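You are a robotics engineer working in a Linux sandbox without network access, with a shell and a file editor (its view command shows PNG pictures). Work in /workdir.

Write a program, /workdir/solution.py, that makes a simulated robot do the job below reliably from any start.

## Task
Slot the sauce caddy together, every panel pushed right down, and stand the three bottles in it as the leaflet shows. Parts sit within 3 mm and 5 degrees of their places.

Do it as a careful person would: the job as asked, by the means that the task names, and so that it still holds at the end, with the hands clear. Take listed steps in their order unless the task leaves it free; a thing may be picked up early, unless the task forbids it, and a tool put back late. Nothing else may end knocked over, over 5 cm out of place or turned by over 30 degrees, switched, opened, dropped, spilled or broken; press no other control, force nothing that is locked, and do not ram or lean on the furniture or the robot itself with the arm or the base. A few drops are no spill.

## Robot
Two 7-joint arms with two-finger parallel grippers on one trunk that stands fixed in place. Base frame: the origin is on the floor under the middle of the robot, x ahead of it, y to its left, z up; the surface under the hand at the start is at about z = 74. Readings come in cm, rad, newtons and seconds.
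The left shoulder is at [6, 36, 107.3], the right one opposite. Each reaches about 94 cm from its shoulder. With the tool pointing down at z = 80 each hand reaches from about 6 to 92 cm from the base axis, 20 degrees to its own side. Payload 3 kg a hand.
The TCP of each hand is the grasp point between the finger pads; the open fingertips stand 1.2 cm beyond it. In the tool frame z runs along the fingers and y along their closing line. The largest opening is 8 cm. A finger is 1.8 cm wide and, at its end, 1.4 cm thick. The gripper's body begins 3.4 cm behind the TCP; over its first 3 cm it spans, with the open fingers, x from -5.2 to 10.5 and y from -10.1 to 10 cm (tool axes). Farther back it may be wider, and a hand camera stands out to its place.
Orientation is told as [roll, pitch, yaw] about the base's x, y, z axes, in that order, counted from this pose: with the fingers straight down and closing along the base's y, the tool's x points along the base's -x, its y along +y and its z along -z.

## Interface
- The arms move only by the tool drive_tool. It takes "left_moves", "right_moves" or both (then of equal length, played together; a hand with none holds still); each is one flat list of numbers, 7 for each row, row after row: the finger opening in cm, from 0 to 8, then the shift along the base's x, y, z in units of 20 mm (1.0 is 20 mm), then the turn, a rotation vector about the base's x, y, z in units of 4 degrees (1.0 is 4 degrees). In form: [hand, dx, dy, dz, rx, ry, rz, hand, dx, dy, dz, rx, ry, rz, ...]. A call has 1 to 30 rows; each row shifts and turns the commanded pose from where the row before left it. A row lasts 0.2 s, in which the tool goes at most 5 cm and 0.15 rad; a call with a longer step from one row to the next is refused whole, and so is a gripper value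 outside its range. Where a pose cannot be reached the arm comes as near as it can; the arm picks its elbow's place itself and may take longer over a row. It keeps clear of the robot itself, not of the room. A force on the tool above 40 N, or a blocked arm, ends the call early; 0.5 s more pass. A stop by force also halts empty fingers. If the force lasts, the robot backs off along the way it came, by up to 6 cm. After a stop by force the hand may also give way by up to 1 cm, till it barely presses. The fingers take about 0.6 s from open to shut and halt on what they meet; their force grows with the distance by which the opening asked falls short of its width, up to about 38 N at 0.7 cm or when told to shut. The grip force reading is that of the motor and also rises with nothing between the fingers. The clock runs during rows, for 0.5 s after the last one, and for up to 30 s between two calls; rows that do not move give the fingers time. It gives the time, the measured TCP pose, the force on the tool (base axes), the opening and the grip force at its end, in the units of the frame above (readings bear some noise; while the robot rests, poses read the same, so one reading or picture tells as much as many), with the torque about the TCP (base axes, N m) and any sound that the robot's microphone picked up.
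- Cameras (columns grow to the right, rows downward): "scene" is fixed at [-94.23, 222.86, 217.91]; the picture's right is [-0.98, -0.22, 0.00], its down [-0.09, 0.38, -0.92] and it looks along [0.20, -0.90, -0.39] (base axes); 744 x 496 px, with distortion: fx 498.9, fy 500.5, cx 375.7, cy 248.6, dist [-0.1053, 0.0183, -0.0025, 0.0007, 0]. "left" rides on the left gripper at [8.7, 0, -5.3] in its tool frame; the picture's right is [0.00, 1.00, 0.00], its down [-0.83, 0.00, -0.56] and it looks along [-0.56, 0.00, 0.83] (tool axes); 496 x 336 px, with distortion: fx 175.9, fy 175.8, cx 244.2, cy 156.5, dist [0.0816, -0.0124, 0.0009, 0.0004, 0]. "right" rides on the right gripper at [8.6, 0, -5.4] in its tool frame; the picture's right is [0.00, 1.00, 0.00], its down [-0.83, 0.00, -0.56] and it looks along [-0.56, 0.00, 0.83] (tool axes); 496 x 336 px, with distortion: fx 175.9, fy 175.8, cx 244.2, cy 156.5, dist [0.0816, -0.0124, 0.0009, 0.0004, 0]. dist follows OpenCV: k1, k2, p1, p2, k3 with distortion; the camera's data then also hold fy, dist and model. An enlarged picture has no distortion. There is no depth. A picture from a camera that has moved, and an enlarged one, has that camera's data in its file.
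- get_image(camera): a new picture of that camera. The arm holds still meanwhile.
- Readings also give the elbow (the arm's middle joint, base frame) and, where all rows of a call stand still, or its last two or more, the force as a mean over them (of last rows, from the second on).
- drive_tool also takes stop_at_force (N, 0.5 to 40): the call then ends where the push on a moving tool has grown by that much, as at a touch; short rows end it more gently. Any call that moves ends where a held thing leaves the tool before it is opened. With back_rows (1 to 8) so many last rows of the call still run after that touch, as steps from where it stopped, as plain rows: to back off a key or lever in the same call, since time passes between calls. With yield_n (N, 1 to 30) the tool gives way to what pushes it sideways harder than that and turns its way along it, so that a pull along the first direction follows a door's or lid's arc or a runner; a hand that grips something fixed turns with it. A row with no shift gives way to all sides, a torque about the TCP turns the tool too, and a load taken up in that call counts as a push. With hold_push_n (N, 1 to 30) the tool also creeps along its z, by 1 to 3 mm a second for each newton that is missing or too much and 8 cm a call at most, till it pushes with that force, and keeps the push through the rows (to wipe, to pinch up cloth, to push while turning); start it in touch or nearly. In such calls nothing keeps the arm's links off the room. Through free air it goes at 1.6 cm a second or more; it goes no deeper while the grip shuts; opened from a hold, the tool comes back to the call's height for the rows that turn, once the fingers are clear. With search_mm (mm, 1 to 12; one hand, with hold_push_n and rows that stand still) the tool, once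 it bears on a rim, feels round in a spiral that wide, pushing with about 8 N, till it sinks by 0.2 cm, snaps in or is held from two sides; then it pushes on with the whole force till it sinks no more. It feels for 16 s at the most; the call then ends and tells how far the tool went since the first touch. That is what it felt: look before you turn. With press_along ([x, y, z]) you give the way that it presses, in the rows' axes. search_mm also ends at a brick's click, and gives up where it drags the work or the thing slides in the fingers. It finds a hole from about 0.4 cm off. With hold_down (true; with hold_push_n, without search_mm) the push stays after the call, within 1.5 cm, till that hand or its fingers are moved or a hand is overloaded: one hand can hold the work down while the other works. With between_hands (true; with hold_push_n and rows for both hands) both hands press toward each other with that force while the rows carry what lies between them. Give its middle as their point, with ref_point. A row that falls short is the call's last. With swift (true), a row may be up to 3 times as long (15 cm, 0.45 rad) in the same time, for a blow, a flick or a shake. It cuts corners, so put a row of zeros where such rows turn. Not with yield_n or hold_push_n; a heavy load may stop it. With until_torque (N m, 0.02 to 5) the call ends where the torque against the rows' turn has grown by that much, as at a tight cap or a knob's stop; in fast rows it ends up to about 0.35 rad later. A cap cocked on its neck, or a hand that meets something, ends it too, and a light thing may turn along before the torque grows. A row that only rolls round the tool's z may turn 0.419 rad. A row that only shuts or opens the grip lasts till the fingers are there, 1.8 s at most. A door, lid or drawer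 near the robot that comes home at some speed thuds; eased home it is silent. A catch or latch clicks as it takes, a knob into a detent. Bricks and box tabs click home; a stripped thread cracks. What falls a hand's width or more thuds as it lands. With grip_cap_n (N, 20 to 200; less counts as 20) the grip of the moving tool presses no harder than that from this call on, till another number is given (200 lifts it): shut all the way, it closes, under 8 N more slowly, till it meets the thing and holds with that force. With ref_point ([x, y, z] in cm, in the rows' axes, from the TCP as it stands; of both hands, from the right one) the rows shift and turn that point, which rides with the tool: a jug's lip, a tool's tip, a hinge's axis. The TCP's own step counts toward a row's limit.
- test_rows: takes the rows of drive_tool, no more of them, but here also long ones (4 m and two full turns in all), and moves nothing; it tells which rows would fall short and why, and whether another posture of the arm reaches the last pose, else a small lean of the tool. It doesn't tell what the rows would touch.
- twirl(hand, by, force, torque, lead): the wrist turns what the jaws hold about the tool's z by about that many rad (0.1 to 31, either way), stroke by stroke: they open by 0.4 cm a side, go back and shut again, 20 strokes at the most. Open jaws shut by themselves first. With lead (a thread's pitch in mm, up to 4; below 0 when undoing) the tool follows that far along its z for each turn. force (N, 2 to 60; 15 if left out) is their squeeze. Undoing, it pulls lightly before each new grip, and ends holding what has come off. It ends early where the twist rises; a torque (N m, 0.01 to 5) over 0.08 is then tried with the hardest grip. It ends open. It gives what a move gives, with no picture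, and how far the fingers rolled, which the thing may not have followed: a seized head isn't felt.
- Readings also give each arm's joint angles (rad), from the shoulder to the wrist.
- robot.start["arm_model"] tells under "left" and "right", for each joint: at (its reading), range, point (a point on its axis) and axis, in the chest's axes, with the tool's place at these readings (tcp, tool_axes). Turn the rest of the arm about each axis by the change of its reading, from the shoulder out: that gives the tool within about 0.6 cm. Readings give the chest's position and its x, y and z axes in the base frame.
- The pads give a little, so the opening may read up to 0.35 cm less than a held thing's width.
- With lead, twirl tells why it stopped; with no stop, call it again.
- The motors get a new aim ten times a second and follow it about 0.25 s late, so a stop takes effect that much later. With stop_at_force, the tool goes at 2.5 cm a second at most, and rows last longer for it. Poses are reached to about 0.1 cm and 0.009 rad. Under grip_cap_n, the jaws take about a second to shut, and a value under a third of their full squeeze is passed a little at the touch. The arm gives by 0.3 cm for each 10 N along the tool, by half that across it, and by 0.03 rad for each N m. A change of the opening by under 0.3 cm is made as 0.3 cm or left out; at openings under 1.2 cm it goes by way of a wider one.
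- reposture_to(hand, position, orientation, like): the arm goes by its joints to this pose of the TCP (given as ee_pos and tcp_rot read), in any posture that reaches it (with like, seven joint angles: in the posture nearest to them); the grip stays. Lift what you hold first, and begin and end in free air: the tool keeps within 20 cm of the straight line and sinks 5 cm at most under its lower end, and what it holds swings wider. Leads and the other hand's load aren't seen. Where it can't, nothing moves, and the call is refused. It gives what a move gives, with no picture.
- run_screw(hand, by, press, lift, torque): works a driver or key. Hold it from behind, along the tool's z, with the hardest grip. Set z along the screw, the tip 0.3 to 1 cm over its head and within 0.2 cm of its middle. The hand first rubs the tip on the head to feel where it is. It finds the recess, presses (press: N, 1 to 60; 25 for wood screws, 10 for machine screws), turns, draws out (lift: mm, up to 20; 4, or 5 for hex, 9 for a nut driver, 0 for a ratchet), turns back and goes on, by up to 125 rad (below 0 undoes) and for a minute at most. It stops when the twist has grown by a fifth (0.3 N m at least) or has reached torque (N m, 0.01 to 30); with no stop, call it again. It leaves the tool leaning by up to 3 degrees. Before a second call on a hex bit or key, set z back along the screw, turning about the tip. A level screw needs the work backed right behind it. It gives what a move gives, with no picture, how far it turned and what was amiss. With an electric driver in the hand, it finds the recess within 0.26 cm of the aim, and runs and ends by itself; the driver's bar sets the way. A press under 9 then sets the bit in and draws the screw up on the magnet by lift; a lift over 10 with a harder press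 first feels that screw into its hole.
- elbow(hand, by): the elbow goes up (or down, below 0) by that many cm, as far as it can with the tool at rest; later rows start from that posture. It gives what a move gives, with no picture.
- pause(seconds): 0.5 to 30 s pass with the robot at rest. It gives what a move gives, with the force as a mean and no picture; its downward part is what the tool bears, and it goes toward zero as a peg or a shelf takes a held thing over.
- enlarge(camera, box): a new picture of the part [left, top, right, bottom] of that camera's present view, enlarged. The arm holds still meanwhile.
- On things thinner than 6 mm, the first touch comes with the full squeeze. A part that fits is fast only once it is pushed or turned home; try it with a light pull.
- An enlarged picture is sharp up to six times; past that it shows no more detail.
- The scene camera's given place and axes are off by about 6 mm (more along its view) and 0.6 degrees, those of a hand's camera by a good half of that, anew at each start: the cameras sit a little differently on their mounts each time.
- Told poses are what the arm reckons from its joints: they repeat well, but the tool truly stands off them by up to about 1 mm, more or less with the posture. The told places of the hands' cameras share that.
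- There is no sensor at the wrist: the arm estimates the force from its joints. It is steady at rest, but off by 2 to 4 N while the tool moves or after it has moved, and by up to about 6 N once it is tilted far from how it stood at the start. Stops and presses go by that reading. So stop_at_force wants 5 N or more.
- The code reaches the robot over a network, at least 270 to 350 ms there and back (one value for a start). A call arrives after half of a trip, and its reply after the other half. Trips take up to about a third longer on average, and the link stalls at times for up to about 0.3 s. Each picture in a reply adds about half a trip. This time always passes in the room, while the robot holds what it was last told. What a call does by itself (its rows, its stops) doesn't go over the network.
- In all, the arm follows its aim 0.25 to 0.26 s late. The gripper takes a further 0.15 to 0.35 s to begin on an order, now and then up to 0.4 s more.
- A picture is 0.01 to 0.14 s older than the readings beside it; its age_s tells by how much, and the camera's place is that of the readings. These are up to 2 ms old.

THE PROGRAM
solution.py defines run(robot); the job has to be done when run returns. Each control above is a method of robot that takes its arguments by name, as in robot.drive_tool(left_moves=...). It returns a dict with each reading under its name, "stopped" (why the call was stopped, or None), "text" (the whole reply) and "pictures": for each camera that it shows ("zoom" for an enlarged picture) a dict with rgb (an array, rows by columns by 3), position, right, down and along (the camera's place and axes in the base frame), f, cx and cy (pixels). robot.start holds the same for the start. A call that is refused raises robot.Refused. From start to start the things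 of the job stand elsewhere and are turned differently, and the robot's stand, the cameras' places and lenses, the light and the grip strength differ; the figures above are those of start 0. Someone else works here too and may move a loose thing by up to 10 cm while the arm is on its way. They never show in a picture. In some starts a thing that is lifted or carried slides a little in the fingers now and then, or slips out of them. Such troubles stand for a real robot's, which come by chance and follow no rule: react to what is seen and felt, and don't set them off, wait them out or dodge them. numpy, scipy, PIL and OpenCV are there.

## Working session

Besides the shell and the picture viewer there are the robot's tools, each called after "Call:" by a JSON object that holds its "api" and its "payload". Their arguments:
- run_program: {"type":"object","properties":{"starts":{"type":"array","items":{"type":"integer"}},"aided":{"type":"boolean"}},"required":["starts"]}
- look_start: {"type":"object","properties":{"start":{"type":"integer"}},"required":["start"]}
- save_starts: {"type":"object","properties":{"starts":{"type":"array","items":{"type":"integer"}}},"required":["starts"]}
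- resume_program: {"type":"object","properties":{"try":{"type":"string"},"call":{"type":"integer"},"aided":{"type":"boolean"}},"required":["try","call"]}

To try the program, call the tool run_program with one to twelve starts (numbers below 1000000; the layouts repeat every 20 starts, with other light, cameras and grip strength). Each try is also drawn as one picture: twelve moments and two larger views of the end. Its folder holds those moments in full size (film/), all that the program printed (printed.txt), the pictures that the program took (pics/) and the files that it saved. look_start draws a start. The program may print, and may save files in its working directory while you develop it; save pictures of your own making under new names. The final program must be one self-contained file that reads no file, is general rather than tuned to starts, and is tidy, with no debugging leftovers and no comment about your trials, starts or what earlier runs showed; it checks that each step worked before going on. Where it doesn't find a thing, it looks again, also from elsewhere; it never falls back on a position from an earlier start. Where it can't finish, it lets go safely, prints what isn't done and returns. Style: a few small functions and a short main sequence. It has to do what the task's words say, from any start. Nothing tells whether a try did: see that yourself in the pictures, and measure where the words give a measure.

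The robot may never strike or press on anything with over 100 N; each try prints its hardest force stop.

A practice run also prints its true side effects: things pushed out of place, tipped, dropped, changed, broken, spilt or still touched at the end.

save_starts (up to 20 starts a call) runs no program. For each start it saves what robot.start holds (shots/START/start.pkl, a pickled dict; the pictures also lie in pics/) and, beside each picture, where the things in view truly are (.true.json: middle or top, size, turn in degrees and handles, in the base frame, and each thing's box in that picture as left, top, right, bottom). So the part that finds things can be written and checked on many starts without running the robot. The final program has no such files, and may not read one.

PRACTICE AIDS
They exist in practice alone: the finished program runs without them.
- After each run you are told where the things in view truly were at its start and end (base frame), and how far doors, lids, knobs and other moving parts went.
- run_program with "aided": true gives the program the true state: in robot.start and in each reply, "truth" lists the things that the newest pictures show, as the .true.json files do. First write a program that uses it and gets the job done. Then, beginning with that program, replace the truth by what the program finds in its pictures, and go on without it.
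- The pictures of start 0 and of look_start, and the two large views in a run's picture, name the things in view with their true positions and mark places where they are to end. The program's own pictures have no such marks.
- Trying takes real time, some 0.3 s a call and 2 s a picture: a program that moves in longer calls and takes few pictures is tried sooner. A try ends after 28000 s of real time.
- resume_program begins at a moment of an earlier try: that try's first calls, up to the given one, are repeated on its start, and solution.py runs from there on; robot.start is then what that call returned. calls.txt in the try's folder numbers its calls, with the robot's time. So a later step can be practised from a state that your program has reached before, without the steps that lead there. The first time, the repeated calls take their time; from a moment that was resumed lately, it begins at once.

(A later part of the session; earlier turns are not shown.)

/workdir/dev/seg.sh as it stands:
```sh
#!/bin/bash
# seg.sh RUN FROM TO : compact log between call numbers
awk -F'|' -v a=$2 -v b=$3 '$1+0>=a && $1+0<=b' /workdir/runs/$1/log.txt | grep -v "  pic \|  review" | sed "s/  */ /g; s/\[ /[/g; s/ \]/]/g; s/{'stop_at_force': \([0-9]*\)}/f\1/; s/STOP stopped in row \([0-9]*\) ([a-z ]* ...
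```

```bash
cd /workdir; dev/seg.sh 035_start62 560 750 200 | cut -c1-220 | head -120
```

```text
560|1306 r 21 [48.94 12.85 92.94] [-3.38 -14.67 -0.29] F [-0.6, -1.7, 0.2] w 2.58 0.1 
561|1306 pick view [57.14 12.23 78.08 -3.7 -0.07 -0.13] 0.93 true [-0.03 0.07 0.12] t0
562|1309 r 3 [48.98 12.87 87.13] [-3.5 -15.3 0.] F [0.4, -1.8, 0.4] w 2.58 0.0 
563|1310 r 1 [48.82 12.7 86.88] [-3.9 -14.78 -0.17] F [0.7, 0.7, 1.0] w 2.58 0.1 
564|1310 pick view [57.16 12.25 78.08 -3.69 -0.07 -0.13] 0.92 true [-0.06 0.04 0.12] t0
565|1313 r 5 f8 [48.84 12.77 83.71] [-4.01 -14.84 -0.17] F [0.3, -1.9, 1.5] w 2.58 0.2 
566|1314 r 5 f6 [48.85 12.8 82.7] [-3.9 -14.84 -0.23] F [-0.8, -1.4, 1.3] w 2.58 0.2 
567|1316 r 4 [48.84 12.79 82.69] [-3.9 -14.84 -0.23] F [-0.9, -1.3, 1.4] w 0.61 30.2 
568|1318 r 2 [48.81 12.74 85.7] [-3.9 -14.67 -0.17] F [0.2, -1.0, -1.8] w 0.61 30.1 
569|1318 held [6.89 -0.05 -6.54 -0.08 14.77 -0.02] 0.71 true [-0.02 0.07 0.07] t0 0
569|1318 seat 2.54
570|1318 carry [88. 89.]
571|1321 r 3 [48.95 15.46 88.93] [-2.64 -14.73 0.] F [0.6, -2.6, 0.3] w 0.61 30.4 
572|1321 held [6.89 -0.04 -6.53 -0.07 14.77 -0.03] 0.71 true [-0.07 0.03 0.07] t0 0
572|1321 floor [56.95 8.97 74.61 -2.47 -0. 0.] 0.8
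573|1325 r 1 [48.84 15.55 86.9] [-2.64 -14.73 0.06] F [-1.1, -1.4, 0.2] w 0.61 29.9 
574|1325 held [6.89 -0.04 -6.54 -0.04 14.77 -0.03] 0.69 true [-0.06 0.07 0.07] t0 0
574|1325 floor [56.98 8.94 74.63 -2.51 -0. 0.] 0.78
575|1329 r 1 [48.9 15.46 85.96] [-2.64 -14.73 0.06] F [-1.2, -2.0, 0.4] w 0.61 30.1 
575|1329 aim [48.93 15.53 79.89 -2.47 -14.77 0.02] off [-0.03 -0.09 6.06 -0.15 0.04 0.03]
576|1333 r 17 f7 [48.93 15.52 81.06] [-2.64 -14.73 0.] F [-0.3, -0.5, 1.1] w 0.61 30.4 
576|1333 left -0.03
577|1335 r 4 [48.92 15.52 81.06] [-2.64 -14.73 0.] F [-0.4, -0.5, 1.5] w 1.79 0.1 
578|1336 r 3 [47.88 15.55 84.89] [-2.64 -14.73 0.06] F [1.0, -0.7, -1.3] w 1.79 0.1 
579|1338 r 4 [47.88 15.56 84.87] [-2.64 -14.73 0.] F [0.8, -0.6, -1.1] w 0.0 23.5 
580|1343 r 20 [67.48 14.75 84.03] [87.49 0.23 0.11] F [-0.7, -1.0, 0.0] w 0.0 23.0 
581|1346 r 12 f14 [67.58 14.67 82.21] [87.49 0.23 0.11] F [0.2, -0.5, 1.4] w 0.0 23.7 TOUCH12
582|1347 r 1 [67.33 14.74 84.1] [87.49 0. -0.17] F [-0.2, -0.8, -0.6] w 0.0 23.5 
583|1350 r 12 [46.94 15.57 84.2] [87.49 0. -0.17] F [0.2, -1.5, 1.0] w 0.0 23.8 
584|1353 r 12 f14 [46.97 15.73 82.23] [87.49 0. -0.11] F [0.2, -0.7, 1.4] w 0.0 23.4 TOUCH11
585|1354 r 1 [47.01 15.44 84.02] [87.49 0.11 -0.11] F [0.2, -0.7, -0.1] w 0.0 23.5 
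585|1354 proud [0.08 0.1]
585|1354 ===== side rail
586|1354 plan side rail right 4.31 grip [-8.3 0. 4.7 0. -15. 0.] pick [52.81 -35.06 79.5 85.8 -15. 0.] place [48.42 3.11 80.03 -2.51 -15. 0.] 6 6
587|1359 r 19 [52.76 -35.29 92.75] [85.83 -14.9 0.17] F [0.2, -0.3, -0.7] w 2.58 0.1 
588|1360 r 1 [52.79 -35.06 92.82] [86. -15.01 -0.29] F [-0.2, -1.2, -0.8] w 2.58 0.0 
589|1360 pick view [53.45 -26.7 74.8 85.69 -0. 0.] 0.91 true [-0.05 -0. 0.1] t0
590|1362 r 4 [52.84 -34.92 83.74] [85.49 -15.07 -0.17] F [-0.4, -1.2, 0.2] w 2.58 0.0 
591|1362 pick view [53.46 -26.65 74.8 85.68 -0. 0.] 0.88 true [-0.06 -0.05 0.1] t0
592|1365 r 4 f8 [52.83 -34.88 80.45] [85.49 -15.07 -0.11] F [-0.4, -2.1, 0.6] w 2.58 0.0 
593|1367 r 5 f6 [52.8 -34.9 79.51] [85.49 -15.07 -0.11] F [-0.1, -1.0, 1.3] w 2.58 0.0 
594|1369 r 4 [52.79 -34.89 79.5] [85.49 -15.01 -0.11] F [-0.4, -1.3, 2.4] w 0.61 30.3 
595|1370 r 2 [52.78 -34.87 82.52] [85.49 -15.01 -0.11] F [0.1, -1.2, -2.1] w 0.61 29.9 
596|1370 held [6.77 -0.05 -6.67 -0.08 15.01 -0.01] 0.68 true [-0.1 -0.07 0.12] t0 0
596|1370 seat 2.55
597|1370 carry [83. 84. 85. 86. 86. 87. 88. 89. 89.]
597|1370 INDUCED [51.41 -22.7 85.08]
598|1376 r 14 [51.41 -22.7 85.08] [57.52 -15.01 -0.17] F [0.2, -1.8, 0.8] w 0.0 23.2 STOP induced slip 
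598|1376 TROUBLE the right hand was stopped on its way
598|1376 ===== side rail
599|1377 l 1 [43.98 49.97 107.9] [0.4 -0.23 -0.17] F [-1.3, -0.7, -1.5] w 3.53 0.1 
600|1379 r 4 [51.41 -22.7 85.08] [57.52 -15.01 -0.17] F [0.3, -1.9, 0.8] w 0.0 23.9 
601|1381 r 4 [51.41 -22.7 85.08] [57.52 -15.01 -0.17] F [0.1, -2.0, 0.8] w 1.22 0.0 
602|1382 r 3 [50.82 -23.56 88.97] [57.52 -14.9 -0.17] F [0.6, -2.0, -0.9] w 1.22 0.0 
603|1384 r 3 [50.82 -23.57 92.8] [57.52 -14.9 -0.17] F [0.8, -0.6, -2.1] w 1.22 0.1 
605|1387 r 12 [45.96 -3.72 95.96] [-15.18 -10.2 0.] F [0.0, -2.1, -0.1] w 1.22 0.1 
608|1390 r 6 [43.92 -15.75 95.94] [-0.11 -10.31 0.] F [-0.1, -1.0, 1.3] w 1.22 0.0 
611|1392 r 6 [45.95 -27.81 95.88] [15.01 -10.2 -0.11] F [0.4, -0.5, -0.9] w 1.22 0.0 
614|1396 r 9 [59.94 -27.71 97.95] [45.21 15.13 0.17] F [-0.6, -2.2, 0.3] w 1.22 0.1 
617|1399 r 9 [59.94 -15.78 100.02] [-0.52 20.11 -0.29] F [-0.7, -1.9, -0.3] w 1.22 0.0 
620|1402 r 7 [59.91 -3.78 97.98] [-30.19 14.9 -0.23] F [-0.5, -1.6, -0.9] w 1.22 0.1 
621|1402 floor [57.01 8.98 74.63 -2.54 -0. 0.] 0.71
621|1402 search side rail [55.7 -19.29 75.03 76.49 0.04 71.97] 0.77 False [0.77 0.55 0.49 0.46 0.34] [0.01 0.01 0.11] t73
622|1437 r 17 [44.04 -50. 108.06] [-0.23 0.11 -0.11] F [0.0, 0.5, -0.3] w 1.22 0.1 
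623|1437 plan side rail left 18.85 grip [-8. -0.16 2.83 0. -0. 80.] pick [60.14 -12.13 76.05 -103.51 -0.04 8.03] place [55.62 2.27 99.37 -168.26 -9.75 39.17] 50 50
624|1443 l 21 [58.77 -11.8 93.26] [-103.08 -0.17 7.68] F [-1.5, -0.9, -2.0] w 6.92 0.1 
625|1443 pick view [55.88 -19.22 75.23 -103.18 0.36 -73.39] 0.86 true [-0.19 -0.06 -0.03] t73
626|1445 l 5 [59.84 -11.95 80.46] [-103.02 0.29 6.3] F [0.2, -2.0, 0.9] w 6.92 0.1 
627|1445 pick view [55.87 -19.31 75.13 -103.18 0.06 -72.97] 0.86 true [-0.18 0.02 0.05] t73
628|1448 l 4 f8 [60.15 -12.06 77.1] [-102.9 -0.11 6.59] F [-0.3, -1.4, -0.9] w 6.92 0.1 
629|1450 l 5 f6 [60.3 -12.1 76.18] [-102.9 -0.11 6.59] F [0.0, -2.6, -1.5] w 6.92 0.0 
630|1453 l 4 [60.3 -12.12 76.09] [-102.9 0. 6.59] F [0.5, -1.4, -2.6] w 5.51 30.1 
631|1454 l 2 [60.32 -12.18 79.09] [-102.9 0.11 6.47] F [-0.7, -2.1, -4.7] w 5.51 30.3 
632|1454 held [7.96 -2.67 -0.1 0.41 1.62 -90.] 0.34 true [-0.4 -0.12 0.07] t72 1
632|1454 seat inf
633|1458 l 5 [60.23 -12.13 93.2] [-103.02 0. 6.7] F [-0.7, -2.4, -0.2] w 5.51 30.2 
634|1458 held [7.97 -2.65 -0.15 0.66 1.62 -90.01] 0.34 true [-0.45 -0.07 0.1] t72 0
636|1464 l 17 [55.6 2.26 99.35] [-169.48 -10.6 44.12] F [-1.4, -4.5, -3.3] w 5.51 30.1 
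637|1464 meeting 15.46 [55.59 2.28 99.37 -169.79 -10.12 44.31] [40.41 -2.28 103.42 1.1 -1.11 45.2] [8.3 -0. 4.7 180. -15. 0.]
638|1464 held [7.92 -2.58 -0.27 0.19 1.62 -90.13] 0.41 true [-0.4 0.38 0.] t36 0
639|1471 r 14 [40.78 -9.56 110.58] [0.8 -0.92 45.38] F [0.7, -1.5, -1.0] w 2.58 0.2 
640|1471 pick view [47.01 1.56 98.51 -169.13 -10.74 -45.27] 0.67 true [0.06 1.22 0.25] t36
641|1473 r 3 [40.29 -6.02 106.38] [0. 0.23 44.18] F [0.8, -1.1, 0.0] w 2.58 0.1 
642|1473 pick view [47.05 1.61 98.49 -168.99 -10.54 -45.27] 0.65 true [0.02 1.17 0.27] t36
643|1475 r 4 f8 [40.35 -3.82 104.17] [0.11 -0.29 44.4] F [1.6, -4.7, 1.9] w 2.58 0.1 
644|1477 r 6 f6 [40.31 -3.17 103.57] [0.11 -0.17 44.52] F [0.6, -5.3, 5.8] w 2.62 0.2 
645|1479 r 4 [40.35 -3.16 103.48] [0.11 -0.11 44.63] F [0.7, -4.1, 3.6] w 0.0 22.6 
646|1482 r 4 [40.33 -3.24 103.53] [0.11 -0.11 44.63] F [1.1, -3.5, 1.9] w 1.22 0.0 
647|1483 r 3 [40.36 -5.81 106.17] [0.11 -0.11 44.52] F [0.3, 0.1, -1.4] w 1.22 0.0 
647|1483 TROUBLE the fingers did not close on the side rail
647|1483 ===== side rail
648|1485 l 4 [55.64 2.24 99.36] [-169.71 -10.31 44.06] F [-2.9, -4.1, -1.5] w 5.59 30.1 
649|1486 r 1 [40.37 -5.84 106.25] [0.11 -0.11 44.58] F [0.5, -0.2, -2.6] w 1.22 0.1 
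650|1490 r 15 [44.14 -49.89 108.02] [-0.23 -0.11 0.11] F [-0.1, -0.3, -0.1] w 1.22 0.2 
651|1490 r 1 [43.96 -49.96 107.9] [-0.23 -0.11 0.11] F [-0.4, -0.4, 0.2] w 1.22 0.0 
651|1490 seat inf
652|1492 l 1 [55.65 2.26 99.36] [-169.6 -10.31 44.06] F [-1.5, -2.7, -4.0] w 5.59 29.8 
653|1492 held [6.94 -2.86 -0.42 -0.71 5.61 -90.38] 0.36 true [-1.22 0.14 -0.04] t35 1
655|1495 l 3 [55.19 2.5 99.73] [-168.91 -11.52 44.81] F [-0.9, -5.0, -1.9] w 5.59 29.9 
656|1495 meeting 15.7 [55.11 2.46 99.76 -169. -11.14 44.83] [40.89 -2.46 103.03 3.71 -3.82 45.78] [8.3 -0. 4.7 180. -15. 0.]
657|1495 held [6.93 -2.86 -0.43 -0.83 5.61 -90.44] 0.45 true [-1.23 0.11 -0.05] t35 0
658|1502 r 14 [41.88 -9.57 110.11] [3.78 -3.67 45.84] F [-0.1, -1.3, -1.3] w 2.58 0.1 
659|1502 pick view [48.12 2.15 99.16 -164.91 -8.27 -35.1] 0.4 true [-1.45 0.32 -0.73] t35
659|1502 TROUBLE the side rail is no longer where it was
659|1502 ===== side rail
660|1504 l 4 [55.19 2.48 99.72] [-168.91 -11.52 44.81] F [-1.1, -4.7, -1.6] w 5.55 29.8 
661|1505 r 1 [41.89 -9.58 110.1] [3.78 -3.67 45.84] F [-0.2, -1.2, -1.1] w 2.58 0.1 
662|1508 r 14 [43.99 -50.04 107.94] [0.23 0. 0.17] F [-0.7, -0.6, -1.1] w 2.58 0.0 
662|1508 seat inf
663|1510 l 1 [55.17 2.41 99.71] [-168.91 -11.52 44.81] F [-1.2, -4.6, -1.4] w 5.55 30.4 
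664|1510 held [6.92 -2.86 -0.41 -1.13 5.61 -90.56] 0.47 true [-1.21 0.04 -0.05] t35 0
666|1513 l 3 [55.17 2.41 99.7] [-168.39 -11.92 44.92] F [-1.3, -4.2, -1.4] w 5.55 30.0 
667|1513 meeting 15.74 [55.1 2.48 99.74 -168.72 -11.45 44.86] [40.9 -2.48 103.05 3.67 -3.79 45.87] [8.3 -0. 4.7 180. -15. 0.]
668|1513 held [7.13 -2.88 -0.42 -1.01 5.47 -90.5] 0.42 true [-1.03 0.04 -0.1] t35 1
669|1520 r 14 [41.67 -9.68 110.17] [3.9 -2.98 45.26] F [1.1, -2.6, -0.5] w 2.58 0.1 
670|1520 pick view [47.75 3.2 98.61 -163.6 -4.43 -54.01] 0.45 true [-1.11 -0.26 0.45] t35
670|1520 TROUBLE the side rail is no longer where it was
670|1520 ===== side rail
671|1522 l 4 [55.17 2.4 99.7] [-168.51 -11.92 44.81] F [1.6, -3.0, -1.6] w 5.55 30.0 
672|1523 r 1 [41.66 -9.67 110.17] [3.9 -2.98 45.26] F [1.3, -2.3, -1.1] w 2.58 0.2 
```

```bash
cd /workdir; grep -n "  pic" runs/035_start62/log.txt | awk -F'|' '{split($1,a,":"); if (a[2]>=630 && a[2]<=700) print}' ; dev/seg.sh 035_start62 672 760 200 | cut -c1-200 | grep -v "^[0-9]*|[0-9]* [lr] " | head -70; cat dev/mont.py
```

```text
735:632|1454   pic 164 left
739:634|1458   pic 165 left
743:638|1464   pic 166 left
746:640|1471   pic 167 right
747:640|1471   pick view [  47.01    1.56   98.51 -169.13  -10.74  -45.27] 0.67 true [0.06 1.22 0.25] t36
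749:642|1473   pic 168 right
750:642|1473   pick view [  47.05    1.61   98.49 -168.99  -10.54  -45.27] 0.65 true [0.02 1.17 0.27] t36
764:653|1492   pic 169 left
768:657|1495   pic 170 left
771:659|1502   pic 171 right
772:659|1502   pick view [  48.12    2.15   99.16 -164.91   -8.27  -35.1 ] 0.4 true [-1.45  0.32 -0.73] t35
780:664|1510   pic 172 left
784:668|1513   pic 173 left
787:670|1520   pic 174 right
788:670|1520   pick view [  47.75    3.2    98.61 -163.6    -4.43  -54.01] 0.45 true [-1.11 -0.26  0.45] t35
796:675|1527   pic 175 left
800:679|1531   pic 176 left
803:681|1537   pic 177 right
804:681|1537   pick view [  47.21    4.74   98.34 -162.63  -12.02  -51.38] 0.64 true [-0.71 -1.96  0.65] t35
806:683|1540   pic 178 right
807:683|1540   pick view [  47.17    4.76   98.48 -163.8   -10.99  -52.73] 0.78 true [-0.6  -1.91  0.55] t35
820:693|1558   pic 179 left
824:697|1562   pic 180 left
827:699|1568   pic 181 right
828:699|1568   pick view [  46.78    4.93   98.62 -168.93   -8.63  -51.85] 0.61 true [ 0.05 -1.82  0.47] t35
673|1526 seat inf
675|1527 held [7.12 -2.88 -0.43 -1.14 5.47 -90.49] 0.39 true [-1.03 0.05 -0.1] t35 0
678|1531 meeting 15.72 [55.21 2.49 99.73 -168.7 -11.45 44.81] [40.79 -2.49 103.07 3.59 -3.7 45.83] [8.3 -0. 4.7 180. -15. 0.]
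679|1531 held [7.13 -2.89 -0.42 -1.11 5.47 -90.45] 0.43 true [-1.02 0. -0.08] t35 0
681|1537 pick view [47.21 4.74 98.34 -162.63 -12.02 -51.38] 0.64 true [-0.71 -1.96 0.65] t35
683|1540 pick view [47.17 4.76 98.48 -163.8 -10.99 -52.73] 0.78 true [-0.6 -1.91 0.55] t35
688|1550 TROUBLE the fingers did not close on the side rail
688|1550 ===== side rail
691|1557 seat inf
693|1558 held [7.19 -2.78 -0.38 -0.14 5.47 -90.21] 0.4 true [-1. 0.16 -0.02] t35 0
696|1562 meeting 15.67 [55.22 2.46 99.71 -169.38 -10.73 44.81] [40.78 -2.46 103.08 3.65 -3.75 45.69] [8.3 -0. 4.7 180. -15. 0.]
697|1562 held [7.18 -2.73 -0.47 0.06 5.47 -90.12] 0.4 true [-1.01 0.22 0.] t35 0
699|1568 pick view [46.78 4.93 98.62 -168.93 -8.63 -51.85] 0.61 true [0.05 -1.82 0.47] t35
701|1570 pick view [46.81 4.51 98.98 -170.04 -7.76 -52.36] 0.55 true [0.08 -1.37 0.13] t35
706|1580 TROUBLE the fingers did not close on the side rail
706|1580 ===== side rail
709|1586 seat inf
711|1587 held [6.94 -2.77 -0.05 -0.2 1.47 -90.2] 0.33 true [-1.22 -0.01 0.03] t36 1
714|1591 meeting 15.47 [55.11 2.15 99.42 -169.19 -10.73 44.27] [40.89 -2.15 103.37 0.96 -0.97 45.28] [8.3 -0. 4.7 180. -15. 0.]
715|1591 held [6.93 -2.77 -0.05 -0.29 1.47 -90.23] 0.41 true [-1.17 -0.01 0.06] t36 0
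717|1597 pick view [47.39 3.12 98.55 -167.16 -6.43 -52.14] 0.55 true [-0.66 -0.2 0.54] t36
719|1599 pick view [47.02 3.33 98.61 -167.51 -6.48 -60.45] 0.45 true [-0.3 -0.18 0.82] t36
719|1599 TROUBLE the side rail is no longer where it was
719|1599 ===== side rail
722|1606 seat inf
724|1607 held [7.11 -2.75 -0.1 -0.72 1.28 -90.34] 0.4 true [-1.05 0.13 0.06] t36 1
727|1611 meeting 15.48 [55.19 2.21 99.39 -168.82 -11.1 44.24] [40.81 -2.21 103.41 0.81 -0.82 45.33] [8.3 -0. 4.7 180. -15. 0.]
728|1611 held [7.07 -2.67 -0.21 -0.76 1.28 -90.35] 0.43 true [-1.01 0.19 0.05] t36 0
731|1618 pick view [47.64 2.12 97.85 -165.3 -14.56 -46.28] 0.71 true [-1.12 0.52 1.07] t36
733|1620 pick view [47.4 2.2 97.79 -163.85 -15.73 -47.04] 0.61 true [-0.97 0.42 1.18] t36
738|1630 TROUBLE the fingers did not close on the side rail
742|1638 test_rows: left hand would fall short: row 2, 3 (row 2: the arm is stretched; short by 2.8 cm and 0.0 rad; no clear posture reaches the last pose from here; it does with the tool turned by [0
743|1638 test_rows: left hand would fall short: row 2, 3 (row 2: the arm is stretched; short by 5.0 cm and 0.0 rad; no clear posture reaches the last pose from here; it does with the tool turned by [0
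744|1638 test_rows: left hand would fall short: row 2, 3 (row 2: the arm is stretched; short by 7.3 cm and 0.0 rad; no clear posture reaches the last pose from here)
745|1638 test_rows: left hand would fall short: row 2, 3 (row 2: the arm is stretched; short by 0.6 cm and 0.0 rad; no clear posture reaches the last pose from here; it does with the tool turned by [0
746|1638 put aside [47.88 -6.86 78.82 -168.82 -11.1 44.24]
747|1642 real 2941 s cpu 1189 s
import sys,pickle,cv2,numpy as np
def mont(ims,cols,scale=1.0,out='/tmp/a.png',labels=None):
    ims=[cv2.resize(i,None,fx=scale,fy=scale,interpolation=cv2.INTER_CUBIC if scale>1 else cv2.INTER_AREA) for i in ims]
    H=max(i.shape[0] for i in ims);W=max(i.shape[1] for i in ims)
    rows=(len(ims)+cols-1)//cols
    M=np.zeros((rows*H,cols*W,3),np.uint8)
    for k,i in enumerate(ims):
        r,c=divmod(k,cols); M[r*H:r*H+i.shape[0],c*W:c*W+i.shape[1]]=i
        if labels: cv2.putText(M,str(labels[k]),(c*W+3,r*H+14),cv2.FONT_HERSHEY_SIMPLEX,.45,(0,255,0),1)
    cv2.imwrite(out,M[:,:,::-1])
if __name__=='__main__':
    L=pickle.load(open(sys.argv[1],'rb'))
    idx=eval(sys.argv[2]) if len(sys.argv)>2 and sys.argv[2]!='-' else range(len(L))
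    cols=int(sys.argv[3]) if len(sys.argv)>3 else 3
    sc=float(sys.argv[4]) if len(sys.argv)>4 else 1
    mont([L[i]['rgb'] for i in idx],cols,sc,labels=['%d %s'%(i,L[i].get('tag','')) for i in idx])
```

```bash
cd /workdir; python3 dev/mont.py runs/035_start62/log.pkl "[164,166,167,168,171,178]" 3 1.2; tail -8 runs/035_start62/log.txt | cut -c1-250; cat runs/035_start62/printed.txt | tail -20
```

```text
741|1638    drive r 15  [ 43.99 -50.   107.95] [0.   0.06 0.23] F [-0.5, -0.3, -0.1] w 1.22 0.0  
742|1638   test_rows: left hand would fall short: row 2, 3 (row 2: the arm is stretched; short by 2.8 cm and 0.0 rad; no clear posture reaches the last pose from here; it does with the tool turned by [0.454, -0.175, 0.175] rad about the base axes)
743|1638   test_rows: left hand would fall short: row 2, 3 (row 2: the arm is stretched; short by 5.0 cm and 0.0 rad; no clear posture reaches the last pose from here; it does with the tool turned by [0.14, -0.349, 0.349] rad about the base axes)
744|1638   test_rows: left hand would fall short: row 2, 3 (row 2: the arm is stretched; short by 7.3 cm and 0.0 rad; no clear posture reaches the last pose from here)
745|1638   test_rows: left hand would fall short: row 2, 3 (row 2: the arm is stretched; short by 0.6 cm and 0.0 rad; no clear posture reaches the last pose from here; it does with the tool turned by [0.454, -0.175, 0.175] rad about the base axes)
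746|1638 put aside [  47.88   -6.86   78.82 -168.82  -11.1    44.24]
747|1642    drive l 9  [48.11 -7.16 84.22] [-167.59  -10.83   38.62] F [0.2, -3.7, 2.3] w 5.59 30.1 STOP stopped in row 9 (left hand): the force on the tool passed its limit at 40 N (the readings 
747|1642 real 2941 s cpu 1189 s
Setback: the left hand was stopped on its way.
Setback: the left hand was stopped on its way.
Setback: the right hand was stopped on its way.
Setback: the side rail is not felt to be right down.
Setback: the right hand was stopped on its way.
Setback: the fingers did not close on the side rail.
Setback: the side rail is no longer where it was.
Setback: the side rail is no longer where it was.
Setback: the fingers did not close on the side rail.
Setback: the fingers did not close on the side rail.
Setback: the side rail is no longer where it was.
Setback: the fingers did not close on the side rail.
Stopped: eight tries at the side rail failed. Not done: side rail, ketchup bottle, mustard bottle, mayonnaise bottle
The hands are not parked: the left hand was stopped on its way.
```

View /tmp/a.png

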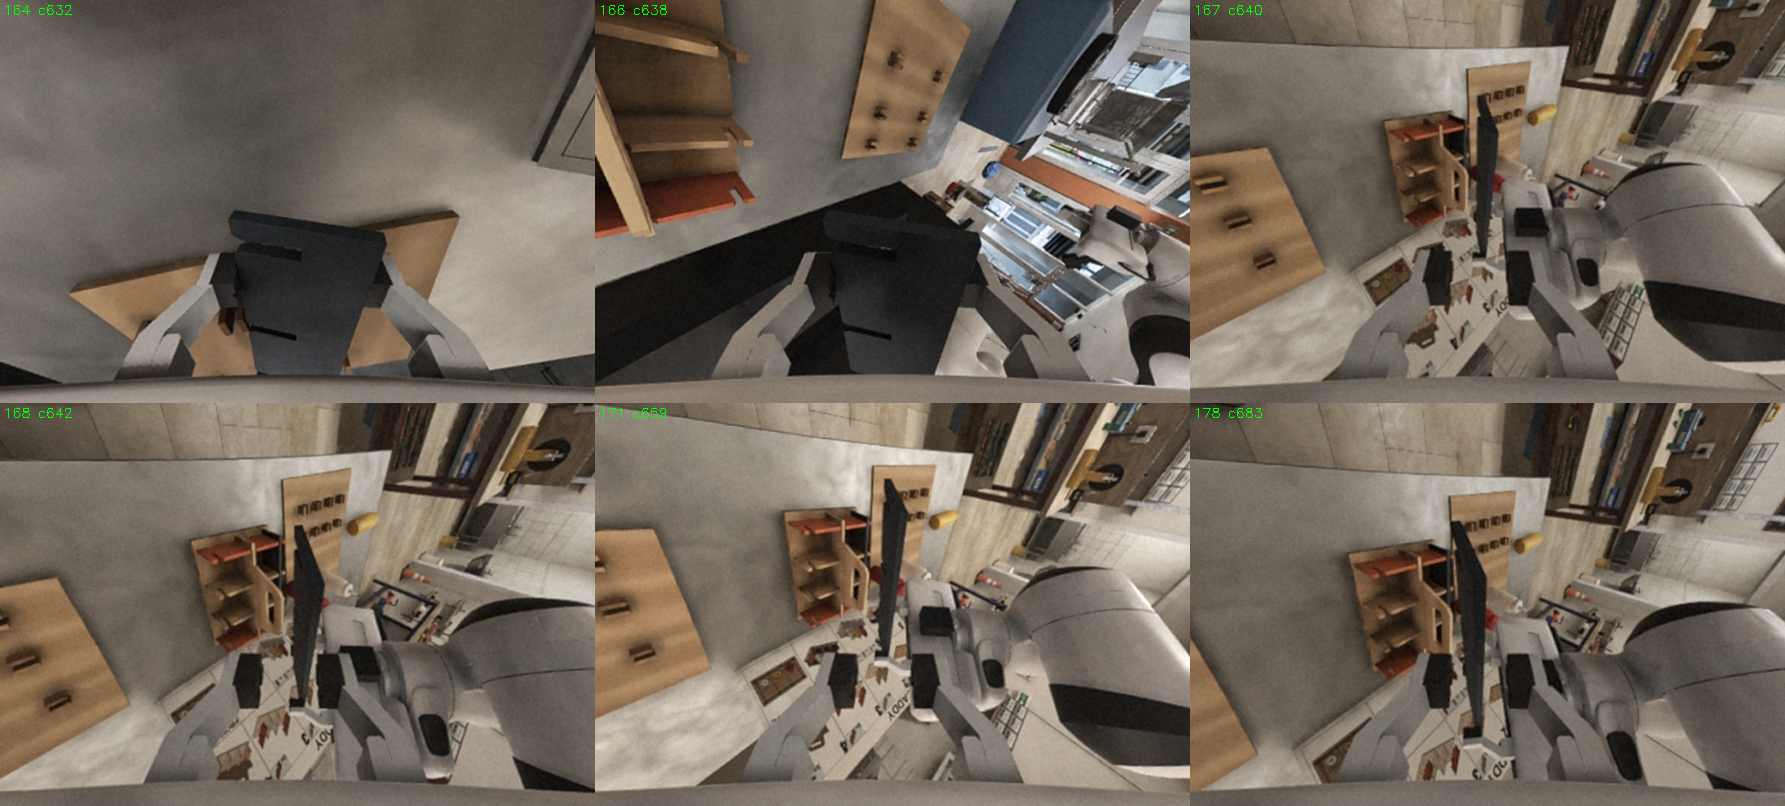

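```bash
cd /workdir; cat dev/holdset.py; echo ------; cat dev/t_hold3.py; echo -----; cat dev/x_drop.py; cat dev/x_move.py; for r in runs/03[0-5]*; do grep -H "plan .* grip" $r/log.txt | awk '{print}' | grep -E " (80|90|100|-80|-90|-100)\. *\] pick" | cut -c1-150; done | head -60
```

```text
# builds /tmp/holds.pkl: sequences of pictures of held parts, with the pose known before the grip
exec(open('/workdir/dev/full.py').read())
out=[]
for d in sorted(sum([glob.glob('/workdir/runs/'+p+'*/log.txt') for p in sys.argv[1:]],[])):
    run=d.split('/')[-2]; L=pickle.load(open(d[:-3]+'pkl','rb')); seq=None; pic=None; pv=None
    for l in open(d):
        m=re.search(r'=====\s(.*)',l)
        if m: name=m[1].strip()
        m=re.search(r'  pic (\d+)',l)
        if m: pic=int(m[1])
        m=re.search(r'pick view \[([^\]]*)\]',l)
        if m: pv=pose(*np.array(m[1].split(),float)); seq=None
        m=re.search(r'held \[([^\]]*)\] (\S+)',l)
        if m:
            if seq is None or seq['hand']!=L[pic]['hand']: seq=dict(run=run,name=name,pre=pv,hand=L[pic]['hand'],pics=[],est=[]); out.append(seq); pv=None
            seq['pics'].append(L[pic]); seq['est'].append((pose(*np.array(m[1].split(),float)),float(m[2])))
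pickle.dump(out,open('/tmp/holds.pkl','wb')); print(len(out))
CZ={'di':2.25,'en':2.25,'si':2.8,'ha':6.6}
for s in out:
    cz=CZ.get(s['name'][:2],7.25); rows=[]
    for p,(H,sh) in zip(s['pics'],s['est']):
        st=p['st']; h=s['hand']; M=pose(*st[h+'_ee_pos'],*np.degrees(st[h+'_tcp_rot'])[::-1]); c=apply(M@H,[(0,0,cz)])[0]
        T=[t for t in p['truth'] if t['name']==s['name']]
        if T: t=min(T,key=lambda t:norm(c-t['centre'])); rows.append(np.r_[apply(inv(M),[t['centre']])[0],st[h+'_grip_width']])
    rows=np.array(rows)
    if len(rows)>1 and np.abs(rows-rows[0])[:,[0,2]].max()>.28: print(s['run'][4:],s['pics'][0]['tag'],s['name'][:7],' '.join(str(r[[0,2,3]]) for r in rows[:5]))
------
# replays measure_hold over logged sequences; prints those with a true change or a wrong result
exec(open('/workdir/dev/full.py').read())
S=pickle.load(open('/tmp/holds.pkl','rb')); b=Bench(FakeRobot); CZ={CROSS:2.25,RAIL:2.8,HANDLE:6.6,BOTTLE:7.25}
k,n=int(sys.argv[1]),int(sys.argv[2]); IDX=[0]
def dbg(*a): IDX[0]=a[-1]
t0=time.process_time(); cnt=0; E={}
for si,s in enumerate(S):
    if si%n!=k: continue
    if len(sys.argv)>3 and not any(a in s['run']+':'+s['pics'][0]['tag'] for a in sys.argv[3:]): continue
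    part=[p for p in b.parts if p.name==s['name']][0]; row=[]; flag=len(sys.argv)>3
    for j,p in enumerate(s['pics'][:5]):
        st=p['state']
        if not st: break
        a=b.arms[p['hand']]; q=st['arms'][p['hand']]; a.camera_error=q['camera_error']; a.wood=q['wood']; a.mounts=[six(q['mount'])]; a.note(p['st']); view=View(p,a)
        if j==0:
            if q.get('held') is not None: a.held=q['held']
            else: a.held=s['est'][0][0]
        a.part=part; a.span=a.width if a.width>.9 and abs(a.width-part.width)>.35 else part.width
        L=[t for t in p['truth'] if t['name']==part.name]
        try: measure_hold(a,view); cnt+=1
        except Trouble: break
        if not L: continue
        def err(H):
            T=view.hand@H; c=apply(T,[(0,0,CZ[part.shape])])[0]; t=min(L,key=lambda t:norm(c-t['centre'])); return norm(c-t['centre']),abs(np.degrees(np.arccos(np.clip(T[2,2],-1,1)))-t['tilt'])
        new,old=err(a.held),err(s['est'][j][0]); row.append('#%d %.1f/%.0f (old %.1f/%.0f)'%(IDX[0],*new,*old)); flag|=IDX[0]>1 or new[0]>.5 or old[0]>.5
        E.setdefault(part.name[:2],[]).append(new+old)
    if flag: print(s['run'],s['pics'][0]['tag'],part.name[:4],' '.join(row),flush=True)
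print('cpu each %.1f'%((time.process_time()-t0)/max(cnt,1)),{k:(len(v),np.mean(v,0).round(2).tolist()) for k,v in E.items()})
-----

_PLAN = {}
def _setup(robot):
    rng = _seed(robot)
    for i in [*rng.choice(4, _NUM[0], replace=False), *4 + rng.choice(3, _NUM[1], replace=False), *7 + rng.choice(3, _NUM[2], replace=False)]: _PLAN[int(i)] = rng.uniform(0.15, 1)
    dbg("drops", _PLAN)
_NUM = (1, 2, 2)
_SETUP.append(_setup)
_carry = carry
def carry(bench, arm, goal):
    i = bench.parts.index(arm.part)
    if i not in _PLAN: return _carry(bench, arm, goal)
    def go(*way):
        del arm.go
        P = np.array([T[:3, 3] for T in (arm.aim, *way)])
        _DROP.update(part=i, at=_PLAN.pop(i) * norm(np.diff(P, axis=0), axis=1).sum()); arm.go(*way)
    arm.go = go
    _carry(bench, arm, goal)

_PLAN = {}
def _setup(robot):
    rng = _seed(robot)
    def shift():
        a, r = rng.uniform(0, 2 * np.pi), rng.uniform(3, 10)
        return r * np.cos(a), r * np.sin(a), rng.uniform(-20, 20)
    _PLAN["take", int(rng.integers(7, 10))] = shift()
    _PLAN["take", int(rng.integers(0, 7))] = shift()
    _PLAN["carry", 0] = shift()
    _PLAN[str(rng.choice(["carry", "carry", "press"])), int(rng.integers(1, 7))] = shift()
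    _PLAN["carry", int(rng.integers(7, 10))] = shift()
    dbg("moves", {k: np.round(v).tolist() for k, v in _PLAN.items()})
_SETUP.append(_setup)
def _shifted(T, key):
    if key not in _PLAN: return T
    x, y, yaw = _PLAN.pop(key); dbg("MOVED", key, np.array([x, y, yaw]))
    return pose(x, y) @ T @ pose(yaw=yaw)
_carry, _take, _press = carry, take, press
def carry(bench, arm, goal):
    T = _shifted(bench.floor, ("carry", bench.parts.index(arm.part)))
    goal = T @ inv(bench.floor) @ goal; bench.floor = T
    _carry(bench, arm, goal)
def take(bench, arm, part, grip, solids):
    if upright(part.pose): part.pose = _shifted(part.pose, ("take", bench.parts.index(part)))
    _take(bench, arm, part, grip, solids)
def press(bench, part):
    bench.floor = _shifted(bench.floor, ("press", bench.parts.index(part)))
    _press(bench, part)
runs/031_start56/log.txt:49|756 plan side rail right 18.35 grip [ 5.5  -0.65  2.8   0.   -0.   90.  ] pick [ 49.73 -45.39  75.78 -88.93   0.09  -0.83]
runs/033_start56/log.txt:43|747 plan side rail right 18.37 grip [ 5.5  -0.65  2.8   0.   -0.   90.  ] pick [ 50.16 -45.37  75.79 -89.68   0.05  -0.97]
runs/035_start62/log.txt:245|468 plan end panel left 12.94 grip [  3.1   -0.65  -1.15 180.   -90.   -90.  ] pick [  42.84   28.34   78.65 -130.38   23
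runs/035_start62/log.txt:623|1437 plan side rail left 18.85 grip [-8.   -0.16  2.83  0.   -0.   80.  ] pick [  60.14  -12.13   76.05 -103.51   -0.04  
runs/035_start63/log.txt:182|341 plan end panel left 11.97 grip [  3.1   -0.65  -1.15 180.   -90.   -90.  ] pick [ 57.26   8.88  76.42 -90.88   0.48  
runs/035_start63/log.txt:379|769 plan side rail right 17.32 grip [-5.5 -0.1  2.8  0.  -0.  90. ] pick [ 58.22 -21.32  76.79 107.16   7.88  -1.97] plac
runs/035_start65/log.txt:193|420 plan divider panel left 12.25 grip [  3.1   -0.65  -1.15 180.   -90.   -90.  ] pick [ 74.75  58.04  74.81 -75.45  -0.
runs/035_start65/log.txt:218|481 plan divider panel left 14.65 grip [   3.1    -0.92    2.25 -160.     -0.    -90.  ] pick [ 81.54  61.81  75.19  13.7
runs/035_start65/log.txt:251|552 plan divider panel left 15.68 grip [   6.8    -0.92    2.8  -160.     -0.    -90.  ] pick [ 78.07  60.27  75.14  14.1
runs/035_start65/log.txt:455|991 plan side rail right 18.64 grip [-1.5  -0.92  2.8  20.    0.   90.  ] pick [ 56.73 -13.97  79.18  34.9   -3.96   1.28
runs/035_start67/log.txt:216|466 plan end panel right 16.93 grip [ -3.1   -0.92   2.25 -20.    -0.    90.  ] pick [ 58.03  24.5   77.83 -12.66 -13.08 
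runs/035_start67/log.txt:311|654 plan handle panel right 17.43 grip [  8.9   -0.92   2.8  160.    -0.   -90.  ] pick [ 70.39 -28.56  76.47  92.28  19.
runs/035_start67/log.txt:443|985 plan side rail right 26.65 grip [ 8.   -0.16  2.83  0.   -0.   80.  ] pick [ 51.5  -16.41  76.31  94.86   0.28  12.42
```

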